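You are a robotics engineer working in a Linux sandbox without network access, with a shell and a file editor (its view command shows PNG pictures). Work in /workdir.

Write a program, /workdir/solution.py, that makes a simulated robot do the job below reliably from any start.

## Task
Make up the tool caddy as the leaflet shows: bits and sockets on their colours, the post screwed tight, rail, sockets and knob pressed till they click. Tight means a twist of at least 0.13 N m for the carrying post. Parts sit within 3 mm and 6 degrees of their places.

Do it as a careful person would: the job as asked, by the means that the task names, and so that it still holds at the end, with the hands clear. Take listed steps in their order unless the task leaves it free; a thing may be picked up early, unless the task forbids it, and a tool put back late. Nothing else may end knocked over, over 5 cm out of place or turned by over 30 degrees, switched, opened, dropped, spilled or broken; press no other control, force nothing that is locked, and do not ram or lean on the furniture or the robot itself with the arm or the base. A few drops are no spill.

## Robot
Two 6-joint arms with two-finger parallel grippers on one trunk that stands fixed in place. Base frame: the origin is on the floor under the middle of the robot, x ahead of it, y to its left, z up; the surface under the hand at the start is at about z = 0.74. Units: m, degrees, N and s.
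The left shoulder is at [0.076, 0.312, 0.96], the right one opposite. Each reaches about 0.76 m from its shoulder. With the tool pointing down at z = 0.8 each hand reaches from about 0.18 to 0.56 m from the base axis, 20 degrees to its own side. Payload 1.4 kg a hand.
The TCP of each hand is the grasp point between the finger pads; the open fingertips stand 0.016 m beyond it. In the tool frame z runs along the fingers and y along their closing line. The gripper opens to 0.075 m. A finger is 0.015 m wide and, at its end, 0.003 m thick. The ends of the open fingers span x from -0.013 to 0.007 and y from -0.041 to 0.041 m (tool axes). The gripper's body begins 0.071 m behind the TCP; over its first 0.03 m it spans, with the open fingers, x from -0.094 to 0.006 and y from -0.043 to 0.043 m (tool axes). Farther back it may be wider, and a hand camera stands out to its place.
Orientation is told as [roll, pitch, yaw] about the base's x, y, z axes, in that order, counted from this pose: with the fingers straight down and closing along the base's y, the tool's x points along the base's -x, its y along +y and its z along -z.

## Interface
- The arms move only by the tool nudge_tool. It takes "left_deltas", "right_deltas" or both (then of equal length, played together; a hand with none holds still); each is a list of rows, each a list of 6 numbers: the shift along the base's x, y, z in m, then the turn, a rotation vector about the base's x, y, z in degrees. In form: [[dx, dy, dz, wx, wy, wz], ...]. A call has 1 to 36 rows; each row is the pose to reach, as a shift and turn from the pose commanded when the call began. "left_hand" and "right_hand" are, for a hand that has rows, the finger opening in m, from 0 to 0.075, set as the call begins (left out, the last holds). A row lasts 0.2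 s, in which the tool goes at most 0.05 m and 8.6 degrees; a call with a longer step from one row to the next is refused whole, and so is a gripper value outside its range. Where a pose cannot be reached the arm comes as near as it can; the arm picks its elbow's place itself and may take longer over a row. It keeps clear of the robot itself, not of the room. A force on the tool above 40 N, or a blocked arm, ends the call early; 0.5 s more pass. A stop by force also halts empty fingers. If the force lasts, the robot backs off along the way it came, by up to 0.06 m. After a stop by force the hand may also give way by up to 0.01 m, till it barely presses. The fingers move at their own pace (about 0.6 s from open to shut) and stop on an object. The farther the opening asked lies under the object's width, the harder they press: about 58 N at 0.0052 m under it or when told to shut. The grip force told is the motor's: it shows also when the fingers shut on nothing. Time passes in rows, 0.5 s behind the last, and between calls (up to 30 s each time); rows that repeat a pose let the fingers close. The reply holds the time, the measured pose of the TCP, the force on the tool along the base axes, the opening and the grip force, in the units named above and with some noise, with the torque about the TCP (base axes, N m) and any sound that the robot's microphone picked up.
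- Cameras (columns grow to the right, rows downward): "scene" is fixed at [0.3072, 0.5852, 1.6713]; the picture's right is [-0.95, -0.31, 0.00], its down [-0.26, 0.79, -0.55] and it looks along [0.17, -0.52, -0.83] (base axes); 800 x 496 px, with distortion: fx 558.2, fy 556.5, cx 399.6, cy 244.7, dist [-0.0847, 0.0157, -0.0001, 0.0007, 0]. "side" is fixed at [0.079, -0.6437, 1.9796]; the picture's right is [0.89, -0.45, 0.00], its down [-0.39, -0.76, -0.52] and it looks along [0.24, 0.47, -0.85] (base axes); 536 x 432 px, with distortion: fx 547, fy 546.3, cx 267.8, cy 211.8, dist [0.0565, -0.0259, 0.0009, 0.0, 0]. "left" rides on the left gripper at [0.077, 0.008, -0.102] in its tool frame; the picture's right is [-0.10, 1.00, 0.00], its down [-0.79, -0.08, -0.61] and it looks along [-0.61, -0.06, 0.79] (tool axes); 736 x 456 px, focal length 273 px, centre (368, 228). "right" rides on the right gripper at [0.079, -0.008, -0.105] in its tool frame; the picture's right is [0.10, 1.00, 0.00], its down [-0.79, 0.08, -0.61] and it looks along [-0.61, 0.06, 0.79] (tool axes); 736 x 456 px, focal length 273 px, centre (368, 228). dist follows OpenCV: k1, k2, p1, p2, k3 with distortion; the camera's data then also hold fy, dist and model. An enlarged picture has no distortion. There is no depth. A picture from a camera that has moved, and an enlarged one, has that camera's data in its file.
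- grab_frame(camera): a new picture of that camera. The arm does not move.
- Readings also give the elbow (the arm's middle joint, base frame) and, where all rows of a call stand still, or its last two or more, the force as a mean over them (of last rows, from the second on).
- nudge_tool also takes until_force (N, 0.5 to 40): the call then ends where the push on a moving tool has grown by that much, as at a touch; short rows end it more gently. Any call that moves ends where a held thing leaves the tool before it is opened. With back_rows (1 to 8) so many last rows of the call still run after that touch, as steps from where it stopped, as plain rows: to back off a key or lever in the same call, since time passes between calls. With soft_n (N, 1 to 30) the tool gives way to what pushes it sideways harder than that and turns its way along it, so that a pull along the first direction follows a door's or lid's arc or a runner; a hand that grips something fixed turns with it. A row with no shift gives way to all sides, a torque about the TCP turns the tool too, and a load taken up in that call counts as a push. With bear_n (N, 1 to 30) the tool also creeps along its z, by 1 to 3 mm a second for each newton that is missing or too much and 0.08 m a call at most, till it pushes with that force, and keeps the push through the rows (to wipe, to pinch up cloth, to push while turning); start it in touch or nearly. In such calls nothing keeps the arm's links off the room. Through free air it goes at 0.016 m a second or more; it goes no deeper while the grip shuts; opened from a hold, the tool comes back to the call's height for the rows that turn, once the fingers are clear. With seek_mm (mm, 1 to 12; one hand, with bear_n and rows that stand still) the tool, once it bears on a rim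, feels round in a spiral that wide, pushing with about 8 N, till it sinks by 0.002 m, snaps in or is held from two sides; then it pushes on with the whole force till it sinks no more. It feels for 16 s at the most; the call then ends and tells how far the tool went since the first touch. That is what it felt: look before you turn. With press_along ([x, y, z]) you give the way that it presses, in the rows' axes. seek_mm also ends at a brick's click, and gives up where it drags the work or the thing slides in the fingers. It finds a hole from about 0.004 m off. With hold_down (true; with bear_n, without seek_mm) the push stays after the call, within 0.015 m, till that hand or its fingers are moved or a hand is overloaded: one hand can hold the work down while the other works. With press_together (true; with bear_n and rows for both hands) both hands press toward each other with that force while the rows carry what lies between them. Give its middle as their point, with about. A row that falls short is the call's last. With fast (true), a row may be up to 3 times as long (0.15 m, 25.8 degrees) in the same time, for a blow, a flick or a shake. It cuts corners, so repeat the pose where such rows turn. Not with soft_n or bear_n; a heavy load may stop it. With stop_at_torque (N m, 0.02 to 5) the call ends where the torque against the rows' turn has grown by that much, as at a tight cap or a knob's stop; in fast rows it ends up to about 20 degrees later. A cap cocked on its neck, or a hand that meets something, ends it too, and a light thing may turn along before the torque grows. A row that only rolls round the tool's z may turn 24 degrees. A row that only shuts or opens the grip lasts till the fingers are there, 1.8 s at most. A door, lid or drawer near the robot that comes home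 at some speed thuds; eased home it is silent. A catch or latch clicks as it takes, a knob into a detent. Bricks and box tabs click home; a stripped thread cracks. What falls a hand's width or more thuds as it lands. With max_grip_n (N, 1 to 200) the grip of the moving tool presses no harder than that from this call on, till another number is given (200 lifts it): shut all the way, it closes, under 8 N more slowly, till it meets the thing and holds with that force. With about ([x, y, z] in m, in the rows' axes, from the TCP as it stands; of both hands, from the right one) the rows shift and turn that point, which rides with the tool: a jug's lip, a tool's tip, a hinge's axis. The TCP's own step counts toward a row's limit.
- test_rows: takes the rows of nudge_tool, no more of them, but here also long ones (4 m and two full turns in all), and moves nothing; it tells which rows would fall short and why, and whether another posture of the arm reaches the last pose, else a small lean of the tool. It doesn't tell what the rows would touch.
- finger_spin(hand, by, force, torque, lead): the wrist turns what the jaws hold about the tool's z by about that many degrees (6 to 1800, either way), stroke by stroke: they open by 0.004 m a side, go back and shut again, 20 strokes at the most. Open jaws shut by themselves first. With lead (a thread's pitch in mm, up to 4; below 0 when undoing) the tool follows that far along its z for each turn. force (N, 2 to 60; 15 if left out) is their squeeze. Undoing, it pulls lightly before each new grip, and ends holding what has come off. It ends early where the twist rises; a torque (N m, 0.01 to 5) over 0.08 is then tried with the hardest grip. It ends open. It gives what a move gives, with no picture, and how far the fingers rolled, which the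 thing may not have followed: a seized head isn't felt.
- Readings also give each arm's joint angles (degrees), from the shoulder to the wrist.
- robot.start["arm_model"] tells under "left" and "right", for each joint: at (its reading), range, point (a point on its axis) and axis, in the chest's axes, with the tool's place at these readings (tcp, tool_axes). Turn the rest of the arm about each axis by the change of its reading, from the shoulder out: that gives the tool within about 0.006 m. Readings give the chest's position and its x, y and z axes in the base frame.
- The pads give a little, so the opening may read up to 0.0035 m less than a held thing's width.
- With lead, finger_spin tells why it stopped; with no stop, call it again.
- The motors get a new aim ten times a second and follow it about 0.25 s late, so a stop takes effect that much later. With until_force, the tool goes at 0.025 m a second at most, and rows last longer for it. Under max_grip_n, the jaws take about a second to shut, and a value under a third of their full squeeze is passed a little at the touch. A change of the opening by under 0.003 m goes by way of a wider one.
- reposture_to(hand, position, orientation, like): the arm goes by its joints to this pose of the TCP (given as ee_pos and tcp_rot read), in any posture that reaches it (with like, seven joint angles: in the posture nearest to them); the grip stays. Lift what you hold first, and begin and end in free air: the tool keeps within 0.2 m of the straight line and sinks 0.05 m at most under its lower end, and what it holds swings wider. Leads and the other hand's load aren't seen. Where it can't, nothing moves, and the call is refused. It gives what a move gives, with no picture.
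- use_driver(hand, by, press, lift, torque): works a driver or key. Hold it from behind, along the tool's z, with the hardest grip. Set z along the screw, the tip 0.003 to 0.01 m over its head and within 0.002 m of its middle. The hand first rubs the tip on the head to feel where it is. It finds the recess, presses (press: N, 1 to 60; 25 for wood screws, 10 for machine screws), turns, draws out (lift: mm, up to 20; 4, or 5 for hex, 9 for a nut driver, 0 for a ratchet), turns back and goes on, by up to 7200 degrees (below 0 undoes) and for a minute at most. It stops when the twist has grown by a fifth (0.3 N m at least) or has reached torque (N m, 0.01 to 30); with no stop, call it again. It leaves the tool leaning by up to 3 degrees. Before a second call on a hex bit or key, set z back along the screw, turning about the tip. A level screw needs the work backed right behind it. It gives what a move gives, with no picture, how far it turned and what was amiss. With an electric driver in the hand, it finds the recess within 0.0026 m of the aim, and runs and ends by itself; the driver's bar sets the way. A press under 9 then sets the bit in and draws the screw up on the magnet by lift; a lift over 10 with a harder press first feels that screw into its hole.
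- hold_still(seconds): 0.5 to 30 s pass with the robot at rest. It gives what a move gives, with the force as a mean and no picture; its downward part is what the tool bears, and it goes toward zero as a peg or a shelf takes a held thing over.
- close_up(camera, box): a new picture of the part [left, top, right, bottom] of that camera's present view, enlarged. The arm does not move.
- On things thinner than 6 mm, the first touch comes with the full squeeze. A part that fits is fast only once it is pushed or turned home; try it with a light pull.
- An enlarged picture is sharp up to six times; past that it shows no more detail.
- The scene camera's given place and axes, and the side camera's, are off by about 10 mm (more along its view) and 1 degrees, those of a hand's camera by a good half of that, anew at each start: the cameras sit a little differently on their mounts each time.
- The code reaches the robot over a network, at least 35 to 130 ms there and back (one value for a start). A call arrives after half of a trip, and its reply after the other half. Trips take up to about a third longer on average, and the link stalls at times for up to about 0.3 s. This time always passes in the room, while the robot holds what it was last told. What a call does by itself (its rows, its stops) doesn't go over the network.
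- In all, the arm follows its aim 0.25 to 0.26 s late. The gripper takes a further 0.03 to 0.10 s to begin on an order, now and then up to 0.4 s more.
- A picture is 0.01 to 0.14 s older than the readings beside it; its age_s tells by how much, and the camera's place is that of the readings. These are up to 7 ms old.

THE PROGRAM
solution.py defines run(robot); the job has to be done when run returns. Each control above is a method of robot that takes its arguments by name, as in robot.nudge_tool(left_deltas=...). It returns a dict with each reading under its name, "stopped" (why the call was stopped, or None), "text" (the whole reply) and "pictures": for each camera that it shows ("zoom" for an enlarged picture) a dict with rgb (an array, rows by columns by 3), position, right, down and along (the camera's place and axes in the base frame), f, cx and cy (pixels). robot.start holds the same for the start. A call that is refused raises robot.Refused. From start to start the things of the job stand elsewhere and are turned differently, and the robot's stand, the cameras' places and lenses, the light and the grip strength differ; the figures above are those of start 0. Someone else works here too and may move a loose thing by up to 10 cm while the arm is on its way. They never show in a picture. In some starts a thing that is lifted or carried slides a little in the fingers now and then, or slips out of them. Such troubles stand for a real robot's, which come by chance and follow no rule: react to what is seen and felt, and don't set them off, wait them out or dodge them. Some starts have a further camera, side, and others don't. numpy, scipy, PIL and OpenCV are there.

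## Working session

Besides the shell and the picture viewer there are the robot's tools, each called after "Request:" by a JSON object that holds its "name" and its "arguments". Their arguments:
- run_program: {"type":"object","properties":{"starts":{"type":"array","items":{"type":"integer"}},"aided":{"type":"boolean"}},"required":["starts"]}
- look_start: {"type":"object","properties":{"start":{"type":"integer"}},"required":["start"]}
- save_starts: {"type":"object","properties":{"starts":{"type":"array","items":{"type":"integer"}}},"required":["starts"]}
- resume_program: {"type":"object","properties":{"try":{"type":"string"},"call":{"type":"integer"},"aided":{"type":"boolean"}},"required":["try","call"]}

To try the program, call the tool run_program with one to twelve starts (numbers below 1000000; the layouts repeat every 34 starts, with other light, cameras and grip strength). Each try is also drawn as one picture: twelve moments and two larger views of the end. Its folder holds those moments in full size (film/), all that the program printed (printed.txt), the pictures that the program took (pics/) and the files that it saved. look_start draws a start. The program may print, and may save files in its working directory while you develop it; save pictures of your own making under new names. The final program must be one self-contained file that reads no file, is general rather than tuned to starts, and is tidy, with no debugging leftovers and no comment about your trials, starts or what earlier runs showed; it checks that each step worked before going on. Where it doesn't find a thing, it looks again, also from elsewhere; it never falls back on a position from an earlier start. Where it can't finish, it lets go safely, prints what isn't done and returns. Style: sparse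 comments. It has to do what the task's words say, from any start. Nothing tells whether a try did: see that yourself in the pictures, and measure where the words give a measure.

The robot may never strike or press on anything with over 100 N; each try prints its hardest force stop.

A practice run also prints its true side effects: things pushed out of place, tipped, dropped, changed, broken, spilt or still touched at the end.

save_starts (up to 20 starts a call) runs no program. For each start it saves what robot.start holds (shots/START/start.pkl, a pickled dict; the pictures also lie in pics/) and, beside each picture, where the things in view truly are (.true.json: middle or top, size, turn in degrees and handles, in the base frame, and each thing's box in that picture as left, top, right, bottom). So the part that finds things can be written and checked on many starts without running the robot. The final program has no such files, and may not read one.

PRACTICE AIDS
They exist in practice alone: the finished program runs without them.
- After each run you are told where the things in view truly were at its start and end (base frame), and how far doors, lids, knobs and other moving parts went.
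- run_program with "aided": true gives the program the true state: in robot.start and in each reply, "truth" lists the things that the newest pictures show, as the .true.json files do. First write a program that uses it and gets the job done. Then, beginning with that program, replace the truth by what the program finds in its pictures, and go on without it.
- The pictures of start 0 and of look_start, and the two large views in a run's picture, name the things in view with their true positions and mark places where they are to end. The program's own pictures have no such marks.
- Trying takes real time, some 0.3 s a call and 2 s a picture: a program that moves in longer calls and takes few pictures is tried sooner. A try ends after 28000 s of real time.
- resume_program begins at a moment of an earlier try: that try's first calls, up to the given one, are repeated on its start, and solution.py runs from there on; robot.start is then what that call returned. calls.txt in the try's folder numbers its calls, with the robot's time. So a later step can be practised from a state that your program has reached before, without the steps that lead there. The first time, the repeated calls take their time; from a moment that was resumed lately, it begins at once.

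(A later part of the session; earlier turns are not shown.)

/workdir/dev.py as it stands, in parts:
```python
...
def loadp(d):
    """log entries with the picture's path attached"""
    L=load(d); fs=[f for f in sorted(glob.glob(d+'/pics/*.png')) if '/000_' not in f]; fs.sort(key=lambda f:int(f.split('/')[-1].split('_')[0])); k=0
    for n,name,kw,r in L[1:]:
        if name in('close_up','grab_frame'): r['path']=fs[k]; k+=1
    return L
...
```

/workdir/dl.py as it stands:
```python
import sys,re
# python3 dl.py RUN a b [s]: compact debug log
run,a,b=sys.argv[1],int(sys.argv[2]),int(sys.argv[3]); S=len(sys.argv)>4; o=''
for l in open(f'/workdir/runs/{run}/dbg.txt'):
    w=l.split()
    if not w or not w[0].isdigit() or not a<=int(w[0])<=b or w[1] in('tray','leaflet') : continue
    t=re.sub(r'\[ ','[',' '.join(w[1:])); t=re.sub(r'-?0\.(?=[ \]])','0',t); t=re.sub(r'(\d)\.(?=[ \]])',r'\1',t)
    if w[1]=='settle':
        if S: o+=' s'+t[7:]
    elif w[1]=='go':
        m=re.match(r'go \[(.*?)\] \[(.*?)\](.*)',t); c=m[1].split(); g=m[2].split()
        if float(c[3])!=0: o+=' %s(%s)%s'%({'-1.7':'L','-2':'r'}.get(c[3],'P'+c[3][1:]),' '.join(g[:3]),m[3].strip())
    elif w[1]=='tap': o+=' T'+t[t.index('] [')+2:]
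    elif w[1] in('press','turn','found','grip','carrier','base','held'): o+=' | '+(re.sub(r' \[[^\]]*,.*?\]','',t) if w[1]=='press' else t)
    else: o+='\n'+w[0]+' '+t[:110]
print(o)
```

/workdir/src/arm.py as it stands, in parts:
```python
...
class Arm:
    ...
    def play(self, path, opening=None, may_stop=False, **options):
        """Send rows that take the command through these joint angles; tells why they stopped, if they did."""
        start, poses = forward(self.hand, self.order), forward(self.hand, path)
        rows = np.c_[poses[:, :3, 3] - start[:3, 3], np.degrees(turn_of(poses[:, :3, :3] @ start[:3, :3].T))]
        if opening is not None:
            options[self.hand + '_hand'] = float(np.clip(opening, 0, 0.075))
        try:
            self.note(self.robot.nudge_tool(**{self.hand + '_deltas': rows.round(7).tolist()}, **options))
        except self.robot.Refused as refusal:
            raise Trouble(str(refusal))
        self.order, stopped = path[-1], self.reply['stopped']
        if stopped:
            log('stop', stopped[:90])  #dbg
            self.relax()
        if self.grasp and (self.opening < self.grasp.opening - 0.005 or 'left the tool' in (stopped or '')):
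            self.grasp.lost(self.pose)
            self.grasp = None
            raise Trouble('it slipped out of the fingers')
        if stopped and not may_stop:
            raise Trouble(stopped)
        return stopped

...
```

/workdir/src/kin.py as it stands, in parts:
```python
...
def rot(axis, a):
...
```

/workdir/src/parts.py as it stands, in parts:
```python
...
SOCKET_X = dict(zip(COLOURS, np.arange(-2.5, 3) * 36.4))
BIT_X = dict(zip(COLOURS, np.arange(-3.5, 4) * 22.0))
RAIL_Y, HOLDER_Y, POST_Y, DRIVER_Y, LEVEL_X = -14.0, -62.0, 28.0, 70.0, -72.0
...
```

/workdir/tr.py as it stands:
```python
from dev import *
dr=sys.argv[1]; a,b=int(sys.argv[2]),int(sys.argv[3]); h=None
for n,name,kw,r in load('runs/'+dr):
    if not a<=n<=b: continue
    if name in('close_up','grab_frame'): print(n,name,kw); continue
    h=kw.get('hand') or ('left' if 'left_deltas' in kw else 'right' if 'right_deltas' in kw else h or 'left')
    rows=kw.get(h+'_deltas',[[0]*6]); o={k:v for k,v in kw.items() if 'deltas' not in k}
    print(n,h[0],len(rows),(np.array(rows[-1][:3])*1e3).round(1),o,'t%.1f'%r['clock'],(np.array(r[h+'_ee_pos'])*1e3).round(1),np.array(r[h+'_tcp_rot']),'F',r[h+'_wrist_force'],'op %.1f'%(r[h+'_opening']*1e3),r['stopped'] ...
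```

```bash
cd /workdir && ls runs/028_start102/pics/*.png | tail -4; cat pv.py | head -20; for s in 103 104 105 106; do echo "#### $s"; python3 dl.py 028_start$s 60 2000 | grep -v '^[0-9]* \(bits\|sightings\|==\|seated\|block\)' | sed 's/| found [^|]*//g; s/| base 0.9[^]]*\]//g' | cut -c1-600; done
```

```text
runs/028_start102/pics/944_zoom.png
runs/028_start102/pics/948_zoom.png
runs/028_start102/pics/952_zoom.png
runs/028_start102/pics/954_zoom.png
# python3 pv.py RUN cols scale n1 n2 ... : the pictures taken at (or first after) these calls
from dev import *
dr='runs/'+sys.argv[1]; L=loadp(dr); cols=int(sys.argv[2]); k=float(sys.argv[3]); ims=[]
for n in map(int,sys.argv[4:]):
    m,name,kw,r=[e for e in L[1:] if e[0]>=n and 'path' in e[3]][0]
    im=cv2.imread(r['path']); im=cv2.resize(im,(int(736*k),int(456*k)),interpolation=cv2.INTER_AREA)
    im=np.clip(im*min(3,110/im.mean()),0,255).astype(np.uint8); cv2.putText(im,str(m),(4,16),0,0.55,(0,255,255),2); ims.append(im)
while len(ims)%cols: ims.append(ims[0]*0)
cv2.imwrite('o.png',np.vstack([np.hstack(ims[i:i+cols]) for i in range(0,len(ims),cols)]))
#### 103

62 strays 0 17
62 drag [-0.11 0.02] []
62 take base right -0.6 staging tilt 0 [0.466 -0.082 0.74 ]  | grip 17.9 of 16.0 [-0.3 -0.7 0.9 0.1 0.2 0 ]
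72 TROUBLE base the fingers did not get round it
98 find base 0.88 [2 0.2 0 0.1 0.1 0.1]
98 drag [-0.11 0.02] []
98 take base left -0.6 staging tilt 8 [0.466 -0.081 0.74 ] | base 0.88 338 [-1.1 -0.8 0.7 0.3 0.2 0 ] | grip 17.8 of 16.0 [0.2 -0.3 -1.1 0 0.3 0.2] 
116 take level left -5.7 final tilt 46 [0.66 -0.015 0.739]
118 sight 0.89 [1.1 -1.8 -1.8 -0.2 -0.4 -0.3] | grip 14.8 of 16.0 [-0.1 1 -0.6 0.2 -0.2 0.1] | held 0.94 136 [2.7 1 1.7 0.5 -0.4 -0.1]  L(5.9 -4 9.8) P4(1.2 0.9 0) 
139 take driver right -2.9 final tilt 9 [0.383 -0.397 0.747]
142 sight 0.66 [-0.3 -0.5 -0.3 0 0 0.4] | grip 34.0 of 34.7 [0.7 0.3 -0.8 0 0.3 -0.1] | held first 0.80 | held 0.80 151 [-0.7 -0.1 -0.6 -0.1 0.7 0 ]  L(-2.7 0.5 6.1) P3(-3.7 -0.5 -0.4) 
163 take post right -1.5 final tilt 23 [0.586 -0.32 0.744]
167 sight 0.52 [-1.3 -0.3 0.6 0 0 0 ] | grip 21.0 of 22.6 [0.9 0.5 2.9 -0.2 0.1 0 ] | held 0.86 175 [-0.1 -0.1 0.7 -0.2 0.2 0 ]  L(2.6 -0.7 12.7) r(2.5 0 12.4) L(0.3 1.2 12.6) r(0.4 0.5 12.6) L(-0.9 -0.5 7.6) P3(0 -0.6 5.7) | base 0.89 283 [-0.4 -0.1 1.3 0.1 -0.2 0 ]
196 take post right -0.8 final tilt 0 [0.332 -0.061 0.756]  | grip 20.7 of 22.6 [1.3 -0.4 1.7 0.5 0.3 0 ]
207 strokes [104 -104] | turn 104 -104 0.0 [2.1 0.1 -0.3] | turn 312 -104 0.01 [1.9 0.3 3.1] | turn 520 -104 0.04 [1.1 -0.6 2.5] | turn 728 -104 -0.02 [1 0.2 2.7] | turn 936 -104 0.06 [0.8 0.4 3.1] | turn 1144 -104 0.02 [0.5 -0.3 2.7] | turn 1352 -104 0.04 [0 -1 2.5]
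269 stop stopped in row 21 (right hand): the torque grew by the amount asked; the commanded pose is
270 relax [-0.1 0.3 0.1 0 0 0 ] None | turn 1432 24 -0.01 [1.4 0.4 4.4] | turn 1435 21 0.15 [1.1 0.4 4 ] | turn 1437 19 0.2 [1 -0.1 4 ] | turn 1439 17 0.19 [0.9 -0.3 4.1] | turn 1442 14 0.22 [1 -0.4 4 ] | turn 1444 12 0.27 [1 -0.1 4 ]
278 take knob right -4.5 final tilt 47 [0.71 -0.378 0.739]
282 sight 0.81 [-0.6 0.3 -0.2 0 0 0 ] | grip 35.9 of 38.0 [-0.9 -0.6 -0.4 0 0.2 -0.1] | held 0.94 113 [1.1 0.4 1.3 0.1 0.5 0 ]  | carrier 0.84 198 [0.2 -0.4 0.4 0 0 0 ] L(1.1 -2.8 9.5) r(1.5 -1.7 9.2) L(0.3 1.2 8.1) r(0.3 0.2 4) P4(0.5 0.5 -0.9)CLICK | base 0.89 258 [1.3 0.7 1.4 0.2 -0.3 0.3]
305 take rail right -5.2 staging tilt 1 [0.51 -0.271 0.744]
308 sight 0.83 [0 -0.5 0.2 0.1 0 0 ] | grip 22.8 of 24.0 [-0.5 -1 0.4 -0.2 -0.1 0.1] | held 0.97 162 [0.1 0.3 0.7 0.1 0.4 0 ] P1(-0.1 0.5 2.7) P1(-0.1 0 2.2)
327 take rail right -2.2 final tilt 0 [0.34 -0.48 0.74]
329 sight 0.66 [-0.2 0.8 1.2 0.1 -0.4 0 ] | grip 22.8 of 24.0 [0.3 -0.4 1.6 0.1 0 -0.1] | held 0.90 171 [-0.2 0.4 2.2 0.1 0.7 -0.1]  L(0.4 -2.8 8.5) r(0.5 1 2.8) P4(1.6 1.6 -0.3)CLICK | base 0.88 214 [0.9 1.8 2.5 0 0.1 0.2]
350 take red socket right -2.2 final tilt 30 [0.606 -0.115 0.739]
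354 sight 0.87 [-1.5 0 0.7 0 0 0 ] | grip 15.1 of 17.0 [0.1 -0.1 0.2 0.3 -0.1 0 ] | held 0.95 214 [-0.4 0.4 0.6 0.2 0.4 0 ] | base first 0.66
367 STOP can't multiply sequence by non-int of type 'numpy.bool' Traceback (most recent call last): | held 0.94 217 [0 0.1 0 0.1 0 0 ] P1(-1.4 -1.1 0.1)
#### 104

62 strays 0 19
87 STOP can't multiply sequence by non-int of type 'numpy.bool' Traceback (most recent call last):
#### 105

64 strays 0 23
64 drag [-0.04 0 ] []
64 take base right -0.9 staging tilt 0 [0.497 -0.041 0.74 ] | base 0.89 255 [-0.7 -0.1 0.2 -0.3 0 -0.2] | grip 3.7 of 3.0 [1.5 1.1 1.1 -0.3 0.3 0.1] 
79 take level left -3.8 final tilt 36 [0.53 0.379 0.738]
82 sight 0.86 [-1.3 0.5 -0.3 0.4 0 -0.8] | grip 15.0 of 16.0 [0.6 -0.5 0.4 0.1 0.2 0.1] | held 0.97 107 [0.9 -0.3 0.4 -0.4 -0.5 0.2]  L(2.3 -1.7 7.9) P4(-0.3 0 -1.3) 
102 take driver right -1.3 final tilt 8 [0.386 -0.482 0.743]
105 sight 0.55 [1.2 0.3 -2.3 -0.1 -0.7 -1.2] | grip 34.1 of 34.7 [0 -0.1 0.7 -0.2 -0.2 0 ] | held 0.83 148 [-0.8 0 -1.4 0 1 -0.3]  L(2.5 -0.8 6.3) P3(0.7 -1.1 -0.5) 
122 take post right -2.4 final tilt 30 [0.633 -0.318 0.744]
126 sight 0.52 [0.5 -0.2 0.2 0 0 0 ] | grip 20.9 of 22.6 [-0.8 0.5 0.1 0 0.1 -0.1] | held 0.84 176 [-0.3 -0.4 -0.2 0 0.2 0 ]  L(0.5 -2.1 11.9) r(0.4 -0.8 11.7) L(-0.4 1.2 5.4) P3(-1.1 0 4.4) 
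146 take post right -1.9 final tilt 0 [0.453 -0.073 0.756]  | grip 20.7 of 22.6 [0 0.1 -0.1 -0.1 0.1 0 ]
157 strokes [48 -156] | turn 156 -156 0.05 [-0.4 -1.8 -0.9] | turn 360 -156 0.02 [-1.2 -1.8 1.1] | turn 564 -156 0.01 [-0.4 -1.7 0.8] | turn 768 -156 0.0 [-0.1 -1 0.7] | turn 972 -156 0.05 [-0.4 -1.4 2 ] | turn 1176 -156 -0.01 [-0.6 -1.4 2.4] | turn 1380 -156 0.04 [-0.5 -1.2 0.3]
218 stop stopped in row 15 (right hand): the torque grew by the amount asked; the commanded pose is
219 relax [0.2 0.3 0.3 0 0.2 0.1] None | turn 1435 -7 -0.02 [-1.4 -0.3 2.4] | turn 1437 -9 0.15 [-0.8 -0.5 2.3] | turn 1439 -11 0.2 [-1.1 -0.8 2.6] | turn 1441 -13 0.24 [-1.4 -0.6 2.4] | turn 1444 -16 0.22 [-1.1 -0.6 2.5] | turn 1446 -18 0.36 [-1.3 -0.5 2.4]
227 take knob right -3.2 final tilt 42 [0.637 -0.525 0.742]
231 sight 0.82 [-0.1 -0.5 -2.5 0 0 0 ] | grip 35.8 of 38.0 [1.3 -0.1 0.3 0.2 0.1 -0.2] | held 0.91 120 [0.1 -0.1 -0.1 -0.1 1.2 0 ]  | carrier 0.86 180 [-0.7 0 0.2 0 0 0 ] L(0.1 -0.8 6.1) P4(0.3 0.2 -1)CLICK 
250 take rail right -20.1 staging tilt 47 [0.697 -0.137 0.741]
254 sight 0.53 [-0.6 0.8 -1.3 -0.1 0.2 -0.5] | grip 7.7 of 8.8 [0.8 -0.2 1.6 -0.1 -0.3 0.1] | held 0.84 168 [-0.3 -0.8 -0.2 -0.2 0 0.3] P1(1.1 -2.7 2)
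272 take rail left -6.2 final tilt 24 [0.362 0.182 0.74 ]
276 sight 0.62 [0.1 2.7 0.1 0.2 -0.1 0.1] | grip 8.0 of 8.8 [1.6 -0.1 -0.1 0.2 0.3 -0.2] | held first 0.74 | held 0.74 159 [-0.3 0.7 -0.8 -0.1 -0.1 -0.3]  L(-0.3 -1.9 3.2) P4(-0.9 -1.6 -1)CLICK 
292 take red socket right -2.5 final tilt 30 [0.563 -0.249 0.743]
296 sight 0.87 [0.8 -0.4 0.3 0 0 0 ] | grip 15.2 of 17.0 [-2.3 0.1 -0.8 -0.1 -0.2 0 ] | held 0.96 224 [-0.2 -0.4 0.4 0 0 0 ]  | carrier 0.70 158 [0.2 0 -0.2 0 0 -0.1] L(1 -2.1 9.2) r(1.3 -1.7 9.1) L(-1.9 3.5 8.9) r(-0.6 0.3 6.3) P4(-0.8 0.8 3.7) P8(-1.2 0.9 -1.4)CLICK 
321 take orange socket right -2.5 final tilt 23 [0.511 -0.518 0.744]
325 sight 0.78 [0.1 -0.5 -0.9 0 0 0 ] | grip 16.2 of 18.0 [-0.4 0.3 1 -0.1 -0.1 0 ] | held 0.87 216 [-0.2 -0.5 -0.8 0 -0.3 0 ]  | carrier 0.76 138 [0.1 0 0.2 0 0 0.3] L(-0.4 -1.6 8.5) r(-1.3 0.4 7.4) L(0 1.2 9.8) r(0.7 0.1 9.4) L(1.5 -1 9.7) r(0.9 0.1 9.4) L(-1.1 0.2 8) r(-1 -0.5 6.5) P4(-1.3 -0.5 4.9) P8(-2.1 -0.3 -0.7)CLICK 
356 take yellow socket right -2.5 final tilt 16 [0.337 -0.216 0.738]
360 sight 0.63 [-0.9 -2.3 0.3 0 0 0 ] | grip 18.4 of 19.2 [-0.5 -1.2 -4.3 0.4 -0.5 0.4] | held first 0.64 | held 0.90 172 [2.6 -0.4 -8.2 0 -6.1 0 ]
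371 TROUBLE yellow socket it has slid in the fingers | held 0.90 172 [-0.1 0 0.1 0 0.1 0 ] | base first 0.79
375 STOP can't multiply sequence by non-int of type 'numpy.bool' Traceback (most recent call last): | held 0.87 173 [0.1 -0.1 -0.2 0 -0.2 0 ] P1(2.2 0 4.2) P1(1.9 -0.4 3.6)
#### 106

61 strays 0 16
61 drag [-0.14 0.07] ['level', 'orange socket', 'green socket']
61 take level left -3.9 staging tilt 22 [0.56 0.062 0.741]
64 sight 0.84 [0.1 -2 -0.5 0 0.5 0.2] | grip 14.9 of 16.0 [-0.9 0 -0.6 -0.1 0.1 0.2] | held 0.98 76 [1.6 -0.5 -1.2 0.1 -1.3 0.5] P1(1.4 -1.1 0)
82 drag [-0.14 0.07] ['orange socket', 'green socket']
82 take orange socket left -2.9 staging tilt 0 [0.38 0 0.74]
84 sight 0.73 [-0.8 0 0.6 0 0 0 ] | grip 16.6 of 18.0 [0.4 0.1 0.4 0 0.1 0 ] | held 0.96 158 [0.2 -0.5 1.1 0 0.2 0 ] P1(-1.3 -0.1 1.3)
101 drag [-0.14 0.07] ['green socket']
101 take green socket right -2.9 staging tilt 0 [0.329 -0.054 0.74 ]
104 sight 0.05 [-0.5 -0.6 0 0 0 0 ]
104 TROUBLE base it is not where it was | base first 0.83
143 STOP can't multiply sequence by non-int of type 'numpy.bool' Traceback (most recent call last):
```

```bash
cd /workdir && python3 dl.py 028_start108 60 2000 | grep -v '^[0-9]* \(bits\|sightings\|==\|block\)' | sed 's/| found [^|]*//g; s/| base 0.9[^]]*\]//g' | cut -c1-520 | head -90; grep found runs/028_start104/dbg.txt | head -12;  grep found runs/028_start106/dbg.txt | head -12; python3 pv.py 028_start102 2 0.9 884 888 892 894
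```

```text
61 strays 1 20
61 drag [0.04 0 ] []
61 take base left -0.8 staging tilt 8 [0.332 -0.032 0.74 ]  | grip 23.0 of 22.6 [-0.3 0 0.3 0 -0.1 -0.3] 
79 take level left -10.0 staging tilt 14 [0.571 0.034 0.737]
83 sight 0.88 [-0.3 0.5 -0.6 -0.4 0.1 -0.5] | grip 15.0 of 16.0 [1.4 -0.5 -0.3 0 0 0.1] | held 0.95 72 [1.6 -0.4 1.6 -0.2 0.4 -0.8] P1(-0.8 0.3 -2.7)
96 stop stopped in row 1 (left hand): the force on the tool passed its limit at 40 N (the readings
97 relax [0.3 0 0.2 -0.1 0 0.1] None
98 take level left -1.0 final tilt 8 [0.361 0.14 0.74 ]
102 sight 0.90 [-0.7 -0.8 -1.7 -0.1 -0.5 -0.2] | grip 14.9 of 16.0 [0.1 -0.8 0.1 0 0 0 ] | held 0.98 78 [0.9 0.3 -0.5 0 -0.6 -0.1] | base 0.89 221 [0.3 0.3 0.6 0 -0.1 0 ] L(3.1 -5 7.2) P4(-0.3 0.3 -2) | base 0.88 234 [0.1 -0.3 0.8 0 -0.1 0 ]
119 seated level 0.82 [0.3 0.3 -1.4 -0.7 0 -0.2]
119 take driver right -1.4 final tilt 9 [0.565 -0.439 0.743]
122 sight 0.46 [1.5 -0.2 -0.7 0 -0.1 0.3] | grip 33.9 of 34.7 [0.4 -0.1 1.8 0.2 -0.1 0 ] | held first 0.77 | held 0.77 170 [-1.2 -0.3 0.4 0 -0.1 -0.9]  L(1 -1.9 7.3) P3(1.5 -1.8 1) 
142 seated driver 0.52 [1.4 -1.2 1.4 -0.1 0.8 0.3]
142 take post right -1.5 final tilt 23 [0.581 -0.274 0.744]
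146 sight 0.40 [-0.3 1.4 -0.4 0.1 0 0 ] | grip 20.7 of 22.6 [0.6 0.8 0.9 0 0.1 -0.1] | held 0.85 160 [1.1 0 -0.3 -0.3 0.1 0 ]  L(-1.6 -0.9 12.2) r(-1.4 1.3 12.3) L(1.5 2.5 12.2) r(1.4 1.1 12.2) L(-0.3 0.1 8.2) P3(-0.2 -0.4 5.2) 
171 seated post 0.61 [0.7 0.4 5.4 0.1 0.2 0 ]
171 take post right -1.3 final tilt 0 [0.377 -0.004 0.756]  | grip 20.7 of 22.6 [0.3 -0.3 1 0.2 0.1 0.1]
183 strokes [48 -156] | turn 156 -156 0.02 [-0.4 -0.7 -0.7] | turn 360 -156 0.04 [-0.2 -0.2 1.2] | turn 564 -156 -0.03 [0 -0.1 1.7] | turn 768 -156 0.03 [-0.1 0.1 2.9] | turn 972 -156 0.07 [1 0.7 2.4] | turn 1176 -156 -0.01 [0.6 -0.1 1.5] | turn 1380 -156 0.07 [1.1 0 1.9]
247 stop stopped in row 15 (right hand): the torque grew by the amount asked; the commanded pose is
248 relax [-0.1 0.4 0.2 -0.1 0 0.1] None | turn 1434 -6 0.04 [-0.6 0.1 3.2] | turn 1436 -8 0.14 [-0.6 -0.8 3 ] | turn 1438 -10 0.19 [-0.6 -0.8 2.8] | turn 1441 -13 0.3 [-0.6 -0.9 2.9]
254 take knob right -1.0 final tilt 8 [0.268 -0.231 0.741]
258 sight 0.92 [1.2 0.2 -2.2 0 0 0 ] | grip 35.8 of 38.0 [0.2 0.3 0.9 0.1 0.1 0 ] | held 0.97 86 [1.9 0.5 -0.1 0 -1 0 ]  | carrier 0.75 85 [0.3 -0.1 0 0 0 0 ] L(-0.9 -2.1 9.1) r(-0.7 -1.7 9.1) L(0.2 0.1 9.4) r(-1 -0.1 9.4) L(1.5 -2 9.2) r(1.2 -1.4 9.1) L(-0.5 1.5 9.5) r(-0.1 1.5 9.4) L(2 -2.2 9.5) r(3.2 0.8 4.7) P4(3.3 0.7 0.1) P8(3.4 0.4 -1.5)CLICK 
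290 seated knob 0.92 [0.4 -0.3 0 -0.1 -0.1 0 ]
290 take rail right -5.3 staging tilt 8 [0.506 -0.224 0.745]
293 sight 0.77 [1.2 -0.7 -0.5 0.1 0.2 -0.2] | grip 23.0 of 24.0 [1 0 0.2 0 -0.1 0.2] | held 0.96 176 [-0.3 0.4 -0.2 0.1 -0.3 0.1] P1(0.3 0.3 -0.4)
308 take rail right -1.9 final tilt 0 [0.36 -0.46 0.74]
310 sight 0.60 [0 -0.7 -0.1 0.1 0 0 ] | grip 23.1 of 24.0 [0.2 -0.3 -0.2 -0.2 0 0.1] | held 0.88 179 [0.1 0.5 0.4 0.1 -0.1 0 ]  L(-1.3 -1.2 7.8) r(-0.8 0.6 2.3) P4(-0.4 -0.1 -0.2)CLICK 
328 seated rail 0.69 [0.1 0 1 0.4 0.4 0 ]
328 take red socket right -2.7 final tilt 36 [0.599 -0.08 0.737]
332 sight 0.85 [-0.9 0 0.9 0 0 0 ] | grip 15.4 of 17.0 [0.8 0 0.1 0 0.2 0 ] | held 0.94 207 [-0.5 0.4 1.7 0 0.2 0 ]  | carrier 0.66 157 [0.9 0.5 0.1 0 0 -0.1] L(0.6 -0.3 9) r(1.2 1 9) L(-1.2 -1 6.9) r(-0.9 -0.2 6) P4(-1.6 -0.3 1.2) P8(-2.2 -0.3 -0.7)CLICK 
357 seated red socket 0.72 [1 -1.1 1.8 0 0.3 0 ]
357 take orange socket right -1.1 final tilt 0 [0.529 -0.335 0.745]
361 sight 0.79 [1.9 0.2 -0.3 0 0 0 ] | grip 16.5 of 18.0 [0.5 -2 2.3 0.5 0.2 0.1] | held 0.93 153 [0 0.4 -0.2 0.1 0.7 0 ]  | carrier 0.88 127 [0.1 0.1 0 0 0 0 ] L(-1.2 -1.9 8.9) r(-0.5 -2.4 8.5) L(0.4 2.8 8.5) r(-1.2 1.9 8.9) L(-0.4 0 6.7) r(-0.6 -0.3 5.9) P4(-1.6 0.1 3.7) P8(-1 0.6 -1.4)CLICK 
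392 seated orange socket 0.74 [0.6 -0.1 0.4 0 -0.1 0 ]
392 take yellow socket right -2.6 final tilt 16 [0.548 -0.056 0.74 ]
397 sight 0.64 [0.9 0.9 0.1 0 0 0 ] | grip 18.1 of 19.2 [-0.2 0 1.4 -0.1 0.2 0 ] | held 0.87 164 [0 0.4 0.7 0 0.5 0 ]  | carrier 0.68 89 [0.6 -0.9 -0.2 0 0 -0.1] L(0.9 -1 9.4) r(-0.7 0.1 6.2) P4(-0.8 0 4) P8(-0.3 -0.8 -0.7)CLICK 
417 seated yellow socket 0.56 [-0.1 -0.2 0.5 0.3 0.1 0 ]
417 take green socket right -5.1 final tilt 44 [0.643 -0.018 0.739]
421 sight 0.86 [-0.3 -1 0.6 0 0 0 ] | grip 20.6 of 21.8 [2.2 0.6 0.8 0.2 0.2 0 ] | held 0.91 199 [0 0.5 0.1 0.1 -0.3 0 ]  | carrier 0.71 138 [0 -1.3 0.5 0 0 0 ] L(-1 -1.9 6.3) r(-0.1 -0.7 5.2) P4(-1 -1.3 3.6) P8(-0.5 0.2 -1.8)CLICK | base 1.00 175 [-0.4 0.2 0.4 0 0.1 0 ]
441 seated green socket 0.75 [0.7 -0.9 1.3 0.1 0.2 0 ]
441 take blue socket right -0.8 final tilt 0 [0.539 -0.145 0.74 ]
446 sight 0.77 [1.8 0.5 -0.1 0 0 0 ] | grip 23.2 of 24.0 [-0.4 0.1 -0.1 0.2 0.1 0.1] | held 0.92 178 [0.5 0.5 0.1 0.1 0.7 0 ]  | carrier 0.71 95 [-0.2 -0.5 0.2 0 0 0.1] L(0.4 0.2 7.3) r(-0.1 0.4 5.9) L(0.9 2.1 8.6) r(0.9 2.1 8.7) L(-0.3 0.5 5.8) P4(-0.3 1 4.4) P8(-0.6 0.8 0.6) P12(0.2 -0.3 -1.7)CLICK 
478 seated blue socket 0.59 [-1 -0.1 2.3 0.2 0 0 ]
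478 take purple socket right -2.7 final tilt 36 [0.651 -0.333 0.742]
482 sight 0.66 [1.2 -0.5 -1.3 0 0 0 ] | grip 25.0 of 26.0 [0.1 -1 0.4 -0.2 0.1 0.1] | held 0.97 215 [1.4 0.4 -0.4 0 0 0 ]  | carrier 0.64 103 [0.2 0.8 0.1 0 0 -0.3] L(-1.2 -1.4 6.2) r(-1.2 -0.6 5.4) P4(-1.7 -0.7 1.8) P8(-2.2 -0.8 -1.4)CLICK 
502 seated purple socket 0.76 [0 0.1 0 0.1 -0.1 0 ]
502 take holder left -1.5 final tilt 16 [0.564 0.274 0.744]
507 sight 0.58 [-1.4 3.2 -1.3 0 0.4 -0.4] | grip 23.6 of 24.0 [-0.3 0.1 0.4 0.3 0 0.2] | held 0.92 251 [1.1 0.3 -0.9 0 -0.7 0 ]  L(4.8 -5.3 10.8) P4(-0.6 -0.4 1.2) 
526 seated holder 0.73 [-0.2 0.1 0.7 -0.3 0.2 -0.2]
526 take red bit left -0.8 final tilt 0 [0.459 0.214 0.744]
530 sight 0.62 [-1 2.9 0.1 0 0 0 ] | grip 8.2 of 9.3 [0 0.9 -0.7 -0.2 0.1 0.2] | held 0.91 86 [0.3 0.5 -0.5 0 -0.3 0 ]  | carrier 0.89 214 [0.4 -0.1 -0.2 0 0 -0.1] L(0.8 0.1 18.5) r(0.8 0.5 18.3) L(-2.3 -0.1 9.2) P3(-1.4 0.6 2.4) P6(-0.8 -0.7 2.1) 
553 seated red bit 0.41 [0.7 0.1 2.1 0 0.1 0 ]
553 take orange bit left -1.2 final tilt 0 [0.505 0.249 0.744]
557 sight 0.77 [1.1 0.7 0 0 0 0 ] | grip 7.9 of 9.3 [-0.9 -0.5 1 0.1 0 -0.1] | held 0.98 83 [-0.4 0.4 -0.1 0.1 -0.6 0 ] | base 0.89 151 [-1 -0.9 -1 -0.5 0.2 -0.1] | carrier 0.92 114 [-0.1 -0.3 0.7 0 0 0 ] L(1.5 -1.9 18.2) r(2.2 -1.3 18.4) L(-0.8 3 10) P3(-0.5 2.8 2) P6(-0.6 2.9 1.8) 
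580 seated orange bit 0.55 [-1.1 1.2 2.4 0 0 0 ]
580 take yellow bit left -1.6 final tilt 0 [0.462 0.322 0.744]
584 sight 0.59 [0.2 3.9 0.1 0 0 0 ] | grip 8.1 of 9.3 [-0.2 0.1 0.6 0.4 -0.1 0.1] | held 0.99 83 [0.2 0.2 -0.8 -0.2 -1.1 0 ]  | carrier 0.88 135 [-0.7 0.7 0.6 0 0 0 ] L(0.6 -2.1 17.2) r(1.1 -2 17.4) L(-2.3 1.8 17.4) r(-2.4 1.5 17.2) L(-0.3 0.2 11.8) P3(0.8 0.9 1.6) P6(0.4 1.2 0.7) 
607 seated yellow bit 0.57 [-1 0.9 2.7 -0.2 0.1 0 ]
607 take green bit left -1.7 final tilt 8 [0.506 0.285 0.744]
611 sight 0.66 [0.2 4.8 -0.6 0 0 0 ] | grip 8.0 of 9.3 [-0.7 0.3 -0.9 0 0 0 ] | held 0.95 107 [0.8 0.4 -0.6 0 -0.4 0 ] | base 0.87 126 [-0.3 -0.5 0 0.1 0 -0.2] | carrier 0.88 184 [-0.6 0.9 -0.3 0 0 0.1] L(1.7 -2.6 17.1) r(2.1 -0.5 17.4) L(-1.9 0 17.2) r(-1.7 -0.4 17.2) L(2.1 -1.3 17.8) r(2.1 -0.8 17.6) L(-2.4 0.5 17.5) r(-2.4 -1.8 17.7) L(-0.7 -0.3 9.3) P3(-0.6 0.4 1.3) 
644 seated green bit 0.66 [-0.7 1 0.9 -0.1 0.1 0 ]
644 take blue bit left -2.0 final tilt 16 [0.504 0.213 0.744]
648 sight 0.86 [0.4 5.4 -0.4 0 0 0 ] | grip 8.2 of 9.3 [1.4 -1.1 1.7 0.1 0.3 0 ] | held 0.92 122 [0.1 0.5 -0.8 0.1 -0.1 0 ]  | carrier 0.83 146 [-0.6 0.7 -0.3 0 0 0 ] L(1.9 -1.2 18.1) r(2.2 -0.4 17.9) L(-0.7 0.7 10.5) P3(-0.7 0.1 1.6) P6(-1.1 -0.1 1.1)
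674 still moving 
676 seated blue bit 0.63 [-0.4 0.8 0.8 -0.1 0.1 0 ]
676 take purple bit left -2.1 final tilt 16 [0.461 0.286 0.744]
680 sight 0.75 [0.2 5.4 -0.2 0 0 0 ] | grip 8.2 of 9.3 [0.2 -0.6 0.4 0 0.1 -0.1] | held 0.89 128 [0 0.4 -0.3 -0.1 -0.3 0 ] | base 0.89 112 [-0.7 0.5 -1.2 -0.4 0.4 0.3] | carrier 0.87 154 [-0.6 0.6 0.2 0 0 -0.4] L(-1 -1.5 7.5) P3(-0.9 -1.2 1.7) P6(-1.5 -1.9 0.9) 
701 seated purple bit 0.62 [-0.7 0.1 0.7 0 0 0 ]
701 take white bit left -2.3 final tilt 23 [0.507 0.321 0.744]
705 sight 0.77 [-0.3 8.3 -0.1 0 0 0 ] | grip 7.9 of 9.3 [-0.3 -0.1 0.5 0.1 -0.2 0.2] | held 0.84 143 [1.1 0.5 -0.9 -0.1 -0.7 0 ]  | carrier 0.93 229 [-0.8 0.1 0.4 0 0 -0.3] L(-0.7 0.6 9.1) P3(-0.9 1.1 1.4) 
726 seated white bit 0.65 [-0.5 0.3 0.5 0 0 0 ]
726 take black bit left -3.8 staging tilt 8 [0.46 0.25 0.744]
730 sight 0.49 [0.3 6.2 -0.3 0 0 0 ] | grip 7.9 of 9.3 [0.5 -0.9 0.6 0.1 0.1 0 ] | held 0.94 103 [-0.1 0.3 -1 0 0.2 0 ] P1(-1 -0.8 1.5)
749 take black bit right -1.0 final tilt 8 [0.28 -0.139 0.74 ]
755 sight 0.67 [0.3 -1 0 0 0 0 ] | grip 8.5 of 9.3 [0.9 -0.2 1.3 0.1 0.1 0.2] | held first 0.80 | held 0.80 77 [-0.3 0.4 -0.1 -0.1 0.9 0 ]  | carrier 0.92 246 [-0.5 0.1 0.5 0 0 -0.2] L(1 -1.2 14.4) r(0 -0.4 8.1) P3(1.1 -0.1 -1) 
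779 seated black bit 0.44 [-0.2 -1.1 1.2 -0.2 0.1 0 ]
791 find base 0.97 [1.2 0.3 0 0.1 0.2 0 ]
791 seated level 0.66 [-0.9 0.3 1.5 0.3 0.2 -0.5]
791 seated driver 0.64 [1.4 -1.9 1.1 -0.5 0.2 0.1]
791 seated holder 0.61 [-0.7 -0.3 0.9 0.9 0.2 -0.1]
791 seated red bit 0.61 [-0.9 -0.4 2.4 -0.3 0.2 0 ]
791 seated orange bit 0.60 [-0.9 -0.4 2.4 -0.2 -0.2 0 ]
791 seated yellow bit 0.64 [-0.8 -0.8 2.3 -0.3 0 0 ]
791 seated green bit 0.64 [-0.7 -0.7 2.7 -0.1 -0.2 0 ]
791 seated blue bit 0.59 [-0.7 -1.3 2.5 0 0 0 ]
791 seated purple bit 0.58 [-0.6 -1.8 2.7 0 0 0 ]
791 seated white bit 0.53 [-3.9 -0.3 -2 -0.2 0 0 ]
791 seated black bit 0.41 [-2.2 -1.2 -0.1 -0.1 -0.1 0 ]
  62 found holder 0.49 [-0.002 -0.006  1.     0.531  0.166  0.745]
  62 found rail 0.70 [-0.004  0.013  1.     0.337 -0.284  0.741]
  62 found driver 0.62 [ 0.012 -0.007  1.     0.4   -0.482  0.746]
  62 found level 0.71 [0.001 0.003 1.    0.687 0.072 0.739]
  62 found knob 0.77 [ 0.    -0.001  1.     0.673 -0.274  0.741]
  62 found red socket 0.79 [-0.001  0.001  1.     0.688 -0.094  0.74 ]
  62 found orange socket 0.78 [ 0.001  0.     1.     0.37  -0.09   0.74 ]
  62 found yellow socket 0.65 [-0.     0.     1.     0.732 -0.368  0.741]
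  62 found green socket 0.85 [-0.001 -0.     1.     0.48  -0.321  0.745]
  62 found blue socket 0.18 [ 0.     0.001  1.     0.769 -0.26   0.743]
  62 found purple socket 0.67 [-0.001 -0.     1.     0.555 -0.32   0.745]
  62 found post 0.48 [-0.002 -0.001  1.     0.595 -0.372  0.744]
  61 found holder 0.49 [ 0.005 -0.009  1.     0.54   0.238  0.745]
  61 found rail 0.43 [ 0.004 -0.01   1.     0.523 -0.254  0.744]
  61 found driver 0.63 [ 0.008 -0.001  1.     0.527 -0.405  0.745]
  61 found level 0.60 [0.011 0.012 1.    0.56  0.062 0.741]
  61 found knob 0.56 [ 0.002 -0.001  1.     0.607 -0.349  0.743]
  61 found red socket 0.50 [-0.001 -0.001  1.     0.467 -0.463  0.742]
  61 found orange socket 0.67 [ 0.    -0.002  1.     0.38   0.     0.74 ]
  61 found yellow socket 0.52 [-0.    -0.     1.     0.72  -0.363  0.74 ]
  61 found green socket 0.60 [ 0.     0.001  1.     0.329 -0.054  0.74 ]
  61 found blue socket 0.63 [-0.    -0.001  1.     0.353 -0.18   0.741]
  61 found purple socket 0.65 [ 0.    -0.001  1.     0.309 -0.359  0.742]
  61 found post 0.63 [ 0.    -0.003  1.     0.6   -0.299  0.744]
```

View /workdir/o.png

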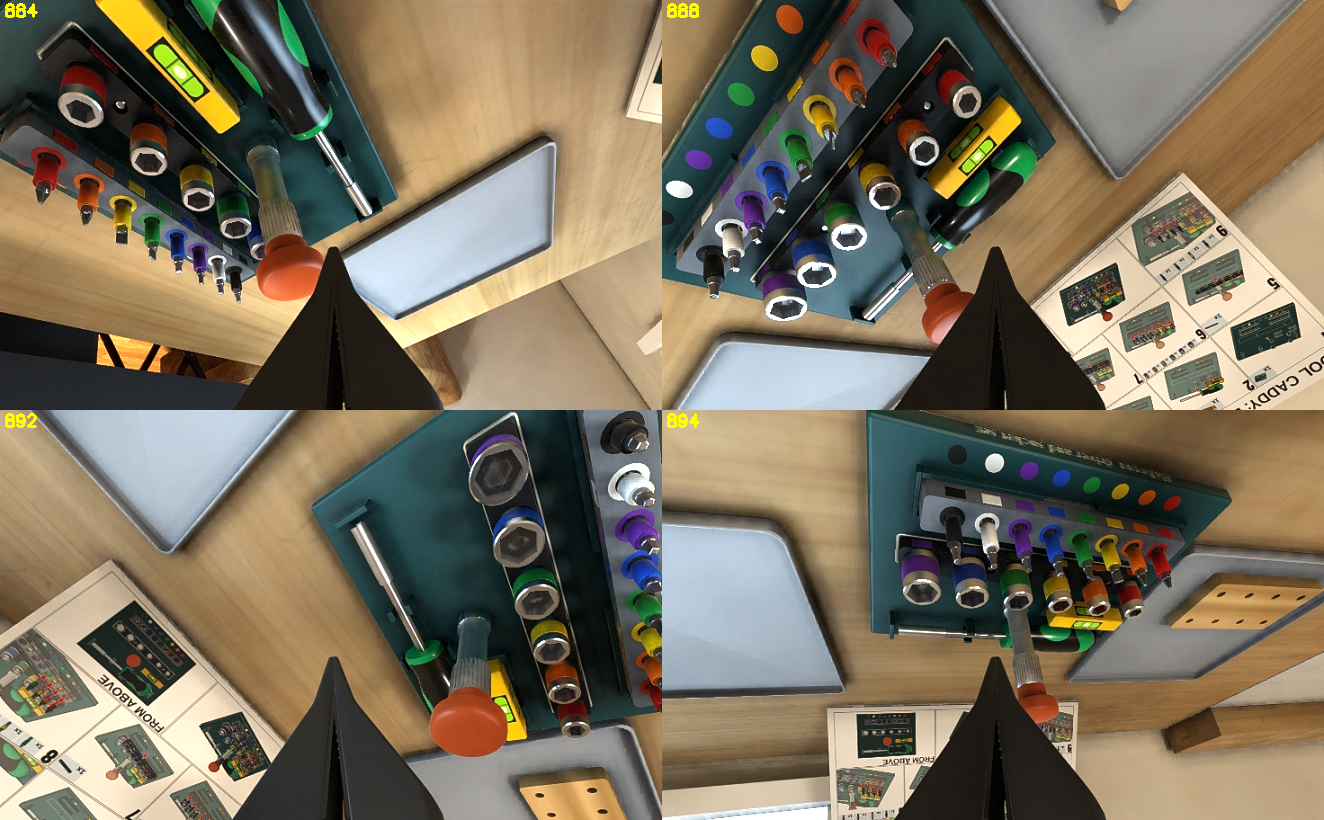

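```bash
cd /workdir && python3 tr.py 028_start108 91 98 | cut -c1-260; cat > ev.py <<'E'
# python3 ev.py runs/NNN* : offsets of the things in the last truth from their seats (mm), aided runs
from dev import *
import sys,glob,json
from parts import *
SE={'bit holder':(0,HOLDER_Y,26),'pocket level':(LEVEL_X,POST_Y,27),'bit driver':(0,DRIVER_Y,29.5),'socket rail':(0,RAIL_Y,25.5)}
SE.update({c+' ringed bit':(x,HOLDER_Y,45) for c,x in BIT_X.items()}); SE.update({c+' ringed socket':(x,RAIL_Y,40) for c,x in SOCKET_X.items()})
for dr in sys.argv[1:]:
    L=loadp(dr); T={}
    for e in L:
        for t in e[3].get('truth') or []: T[t['name']]=t
    if dr==sys.argv[1] and len(sys.argv)==2: print(list(T.values())[0])
    b=T['caddy base']; R=rot(2,np.radians(b['turn'] if 'turn' in b else b['turned']))
    o=''
    for n,s in SE.items():
        if n in T:
            d=(R.T@(np.array(T[n]['middle'])-[*b['middle'][:2],0.74]))*1e3-s
            o+=' %s(%.1f %.1f %.1f)'%(n.split()[0][:3]+n.split()[-1][0],*d) if abs(d).max()<20 else ''
    print(dr[-12:],o)
E
python3 ev.py runs/028_start102
```

```text
91 l 5 [  0.2  -0.3 -76.9] {} t153.2 [354.3 152.1 794.6] [ 1.7 12.7 29.3] F [0.2, -0.9, 0.0] op 15.0 
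92 close_up {'camera': 'left', 'box': [108, 0, 628, 322]}
93 l 3 [ 10.   -7.9 -12.9] {} t154.6 [362.9 145.5 780.1] [ 0.4 11.2 29.4] F [-1.0, -0.2, -0.2] op 15.0 
94 l 4 [  1.4  -0.4 -15.2] {} t156.1 [365.1 144.2 768.9] [ 0.6 10.6 29.4] F [-1.4, 0.6, 2.3] op 14.9 
95 l 2 [ -8.8   8.8 -11.3] {} t157.1 [365.5 146.7 769.2] [-0.4 11.7 29.6] F [-1.2, 0.2, 8.3] op 14.9 
96 l 1 [0. 0. 0.] {'left_hand': 0.032} t158.1 [358.8 148.7 760. ] [ 1.1 13.3 30. ] F [0.4, -0.4, 0.4] op 32.0 stopped in row 1 (left hand): the force on the tool passed its limit at 40 N (the readings are from after the stop); the commanded pose is now the mea
97 l 1 [0. 0. 0.] {'hand': 'left', 'position': [0.3588, 0.1487, 0.76], 'orientation': [1.1, 13.3, 30.0], 'like': [17.0, 45.1, 0.0, 98.6, 46.3, 81.1, 46.2]} t158.9 [358.5 148.6 759.9] [ 1.2 13.3 30. ] F [1.8, -0.4, 0.7] op 32.0  stops so far: 1, the hardest at 
98 l 4 [-0.1  0.2 50.1] {} t160.4 [358.  149.9 807.6] [ 1.4 13.5 30.2] F [0.5, -0.5, -0.9] op 32.0  stops so far: 1, the hardest at 40 N
{'name': 'caddy base', 'centre': [0.418, 0.049, 0.757], 'size': [0.25, 0.196, 0.034], 'yaw': -95.0, 'tilt': 0, 'foot_top_z': [0.74, 0.774]}Traceback (most recent call last):
  File "/workdir/ev.py", line 12, in <module>
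    b=T['caddy base']; R=rot(2,np.radians(b['turn'] if 'turn' in b else b['turned']))
                                                                        ~^^^^^^^^^^
KeyError: 'turned'
```

```bash
cd /workdir && sed -i "s/b\['turn'\] if 'turn' in b else b\['turned'\]/b['yaw']/; s/\['middle'\]/['centre']/g; /len(sys.argv)==2/d" ev.py && python3 ev.py runs/028_start10[2358]; awk '$1>=83 && $1<=100' runs/028_start108/dbg.txt; python3 tr.py 028_start108 83 91 | cut -c1-200; cat runs/028_start*/dbg.txt | grep settle | sed 's/.*lead \[//; s/\]//' | python3 -c "
import sys,numpy as np
a=np.array([[float(x) for x in l.split()] for l in sys.stdin]); print(len(a),np.percentile(a,[1,5,25,50,75,95,99],axis=0).round(1))"
```

```text
028_start102  bith(-0.6 -0.3 0.0) pocl(-0.8 0.8 0.0) bitd(-1.9 -1.9 -0.5) socr(-0.8 -0.1 0.5) redb(-0.9 -0.0 0.0) orab(-0.8 -0.1 0.0) yelb(-0.7 -0.2 0.0) greb(-0.6 -0.2 0.0) blub(-0.5 -0.3 0.0) purb(-0.4 -0.4 0.0) whib(-0.3 -0.5 0.0) blab(-0.3 -0.5 0.0) reds(0.9 0.1 0.0) oras(-0.4 0.2 0.0) yels(-0.6 -0.7 0.0)
028_start103  pocl(0.8 0.0 0.0) bitd(-1.2 -0.7 -0.5) socr(0.0 -0.0 0.5)
028_start105  pocl(-0.3 -0.4 0.0) bitd(0.7 -0.5 -0.5) socr(-0.5 -0.1 0.5) reds(1.0 -0.5 0.0) oras(-0.3 0.2 0.0)
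028_start108  bith(0.3 -0.6 0.0) pocl(-0.4 0.1 0.0) bitd(2.0 -1.4 -0.5) socr(-0.0 0.4 0.5) redb(-0.2 -0.3 0.0) orab(-0.0 -0.8 0.0) yelb(-0.2 -0.4 0.0) greb(-0.4 -0.0 0.0) blub(-0.2 -0.6 0.0) purb(-0.4 -0.2 0.0) whib(-0.3 -0.7 0.0) blab(-0.4 -0.3 0.0) reds(1.1 0.1 0.0) oras(1.4 -0.2 0.0) yels(0.5 0.2 0.0)
  83    sight 0.88 [-0.3  0.5 -0.6 -0.4  0.1 -0.5]
  84    settle 1 [-1.1 -1.6  3. ] lead [  7.9 -11.3  13.6]
  85    settle 1 [ 0.1  1.3 -2.3] lead [  8.  -10.   11.2]
  87    settle 2 [ 0.6  0.4 -0.2] lead [ 9.4 -8.5 11.1]
  88    grip 15.0 of 16.0 [ 1.4 -0.5 -0.3  0.   0.   0.1]
  92    held 0.95 72 [ 1.6 -0.4  1.6 -0.2  0.4 -0.8]
  93    settle 1 [ 1.4 -1.4  1.6] lead [  9.5 -10.1  15.8]
  94    go [-0. -0. -4. -1.] [-0.8  0.3 -2.7 -0.1  0.2 -0.1] 
  96 stop stopped in row 1 (left hand): the force on the tool passed its limit at 40 N (the readings
  97 relax [ 0.3  0.   0.2 -0.1  0.   0.1] None
  98 take level left -1.0 final tilt 8 [0.361 0.14  0.74 ]
83 close_up {'camera': 'left', 'box': [205, 68, 535, 272]}
84 l 2 [  8.6  -9.7 -14.9] {} t142.7 [577.4  41.8 788. ] [-9.9  7.9 85.6] F [-6.8, 3.7, -0.4] op 34.3 
85 l 2 [ -1.   -1.7 -10.1] {} t143.9 [576.4  38.8 780.2] [-10.6   7.6  85.3] F [5.6, -2.3, -1.2] op 34.3 
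86 l 3 [  0.1   1.2 -14.3] {} t145.1 [575.5  38.6 765.8] [-10.1   7.4  85.2] F [-4.5, 1.8, 0.5] op 34.3 
87 l 1 [0.8 1.1 0.1] {} t146.0 [575.8  39.7 766.2] [-10.2   7.4  85.2] F [-0.7, 0.1, 0.8] op 34.3 
88 l 1 [0. 0. 0.] {'left_hand': 0.0} t147.0 [576.8  38.7 766.5] [-10.3   7.6  85.2] F [0.1, 0.3, -0.2] op 15.0 
89 l 5 [-13.5   6.1 100.5] {} t148.8 [560.2  47.2 855.9] [-9.6  7.4 85.4] F [-1.2, 0.6, -0.7] op 15.0 
90 l 11 [-209.3  106.4    7.3] {} t151.6 [351.8 151.7 865. ] [ 2.3 13.1 29.3] F [1.4, -1.4, -0.6] op 15.0 
91 l 5 [  0.2  -0.3 -76.9] {} t153.2 [354.3 152.1 794.6] [ 1.7 12.7 29.3] F [0.2, -0.9, 0.0] op 15.0 
314 [[-2.3 -8.1 -5.1]
 [-1.6 -4.2 -4.2]
 [-0.7 -2.2 -2.3]
 [ 0.1 -0.5 -0.4]
 [ 1.   0.6  3. ]
 [ 2.8  1.8 10.6]
 [ 7.4  2.9 14.2]]
```

```bash
cd /workdir && python3 - <<'E'
from dev import *
import glob,collections,re
C=collections.Counter()
for dr in sorted(glob.glob('runs/028_*')):
    L=loadp(dr)
    for n,name,kw,r in L[1:]:
        if name!='nudge_tool': continue
        for l in r['text'].split('\n'):
            if not re.match(r'(clock|left_|right_|chest)',l): C[re.sub(r'[-\d.]+','#',l)[:150]]+=1
for k,v in C.most_common(20): print(v,k)
E
grep settle runs/028_start108/dbg.txt | head -8;  python3 tr.py 028_start108 62 82 | cut -c1-170
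```

```text
1313 right joints allow a turn about the tool's z of: [#, #]
937 left joints allow a turn about the tool's z of: [#, #]
625 stops so far: #, the hardest at # N
22 heard: snap
6 the right forearm leant on something, up to # N
3 stopped in row # (right hand): the torque grew by the amount asked; the commanded pose is now the measured one
2 left hand out of reach, approached as far as the arm can: row # (row #: joint # at its end (# is at the shoulder); short by # m and # degrees)
1 stopped in row # (left hand): the force on the tool passed its limit at # N (the readings are from after the stop); the commanded pose is now the meas
  65    settle 2 [ 1.5 -0.8  0.7] lead [ 0.4  1.6 -0.4]
  68    settle 2 [ 0.3 -0.7  0.6] lead [ 0.2  0.3 -1.2]
  70    settle 2 [-0.2  0.1  0.5] lead [-0.4  1.4 -1.5]
  84    settle 1 [-1.1 -1.6  3. ] lead [  7.9 -11.3  13.6]
  85    settle 1 [ 0.1  1.3 -2.3] lead [  8.  -10.   11.2]
  87    settle 2 [ 0.6  0.4 -0.2] lead [ 9.4 -8.5 11.1]
  93    settle 1 [ 1.4 -1.4  1.6] lead [  9.5 -10.1  15.8]
 104    settle 2 [0.9 0.1 0.9] lead [-0.9 -1.  -1.9]
62 l 9 [  41.  -426.7 -130.4] {'fast': True, 'left_hand': 0.034600000000000006} t114.0 [302.5  14.4 827.1] [ -0.8  10.5 -17.4] F [-0.7, 0.5, 0.2] op 35.0 
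63 close_up {'camera': 'left', 'box': [0, 0, 651, 403]}
64 l 3 [ -1.8   1.  -23.3] {} t115.5 [301.9  13.3 807.3] [ -0.7  10.4 -17.1] F [1.3, 0.4, -0.2] op 35.0 
65 l 1 [-0.9  1.7 -2.8] {} t116.4 [299.2  16.2 803.1] [ -0.5  10.7 -17. ] F [-0.6, -0.5, -0.3] op 35.0 
66 l 3 [  1.6  -1.  -12.3] {} t117.6 [301.8  14.8 793.4] [ -0.6  10.5 -16.9] F [0.2, -0.9, 0.7] op 35.0 
67 l 1 [-0.8  0.4 -2.1] {} t118.4 [300.3  16.5 790. ] [ -0.5  11.1 -17.3] F [-1.1, 0.8, 0.3] op 35.0 
68 l 1 [ 0.3 -1.   0.6] {} t119.3 [300.4  15.9 790.3] [ -0.5  11.  -17.4] F [0.4, 1.2, 0.4] op 35.0 
69 l 3 [  0.3  -0.8 -11.5] {} t120.5 [301.3  14.  779.7] [ -0.9  10.  -17.3] F [-0.2, 0.0, -0.1] op 35.0 
70 l 2 [-0.5  0.9 -0.7] {} t121.5 [300.9  15.1 778.3] [ -0.6  10.6 -17.2] F [0.2, 1.2, 0.6] op 35.0 
71 l 1 [0. 0. 0.] {'left_hand': 0.0} t122.6 [300.9  15.1 778.4] [ -0.5  10.6 -16.9] F [-1.2, -1.2, 1.4] op 23.0 
72 l 5 [41.7 -1.6  2. ] {} t124.4 [322.   17.1 779. ] [ -0.7  14.7 -18.6] F [-1.1, -3.2, -2.3] op 23.0 
73 l 4 [20.4 -2.4  0.7] {} t125.8 [343.1  16.7 778.9] [ -0.6  15.  -18.4] F [-3.4, 1.4, -2.1] op 22.8 
74 l 1 [-0.8 -2.   0.9] {} t126.7 [343.6  16.3 779. ] [ -0.6  14.9 -18.3] F [-2.1, 2.0, -1.6] op 23.0 
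75 l 3 [-18.2   5.8  -1.3] {} t127.9 [341.1  16.4 779.8] [ -0.6  15.3 -18.6] F [-0.8, 1.4, 0.3] op 23.0 
76 l 1 [0. 0. 0.] {'left_hand': 0.034600000000000006} t128.9 [341.5  16.8 780.1] [ -0.5  15.1 -18.5] F [-1.6, 1.4, -0.5] op 34.9 
77 l 4 [-0.1  0.5 50. ] {} t130.4 [343.5  16.9 824.4] [ -0.5  15.5 -18.5] F [-0.5, 0.2, -0.8] op 34.9 
78 l 4 [-0.1  0.5 50. ] {} t131.9 [341.2  18.1 875.2] [ -0.8  14.7 -18.6] F [-3.9, 3.8, -0.6] op 34.9 
79 close_up {'camera': 'left', 'box': [108, 0, 628, 322]}
80 l 2 [ 9.4 -7.7 13.8] {} t136.8 [342.1  18.7 876.8] [ -0.7  14.7 -18.4] F [1.3, -0.6, -0.3] op 34.9 
81 l 11 [218.8  33.3  -3. ] {'fast': True, 'left_hand': 0.034} t139.6 [561.5  51.8 872.4] [-9.   9.8 85.4] F [0.6, 0.4, 0.2] op 34.3 
82 l 5 [  5.2  -2.3 -73.3] {} t141.2 [567.7  49.9 805.9] [-9.7 10.  85.4] F [-1.3, -0.1, 0.7] op 34.3 
```

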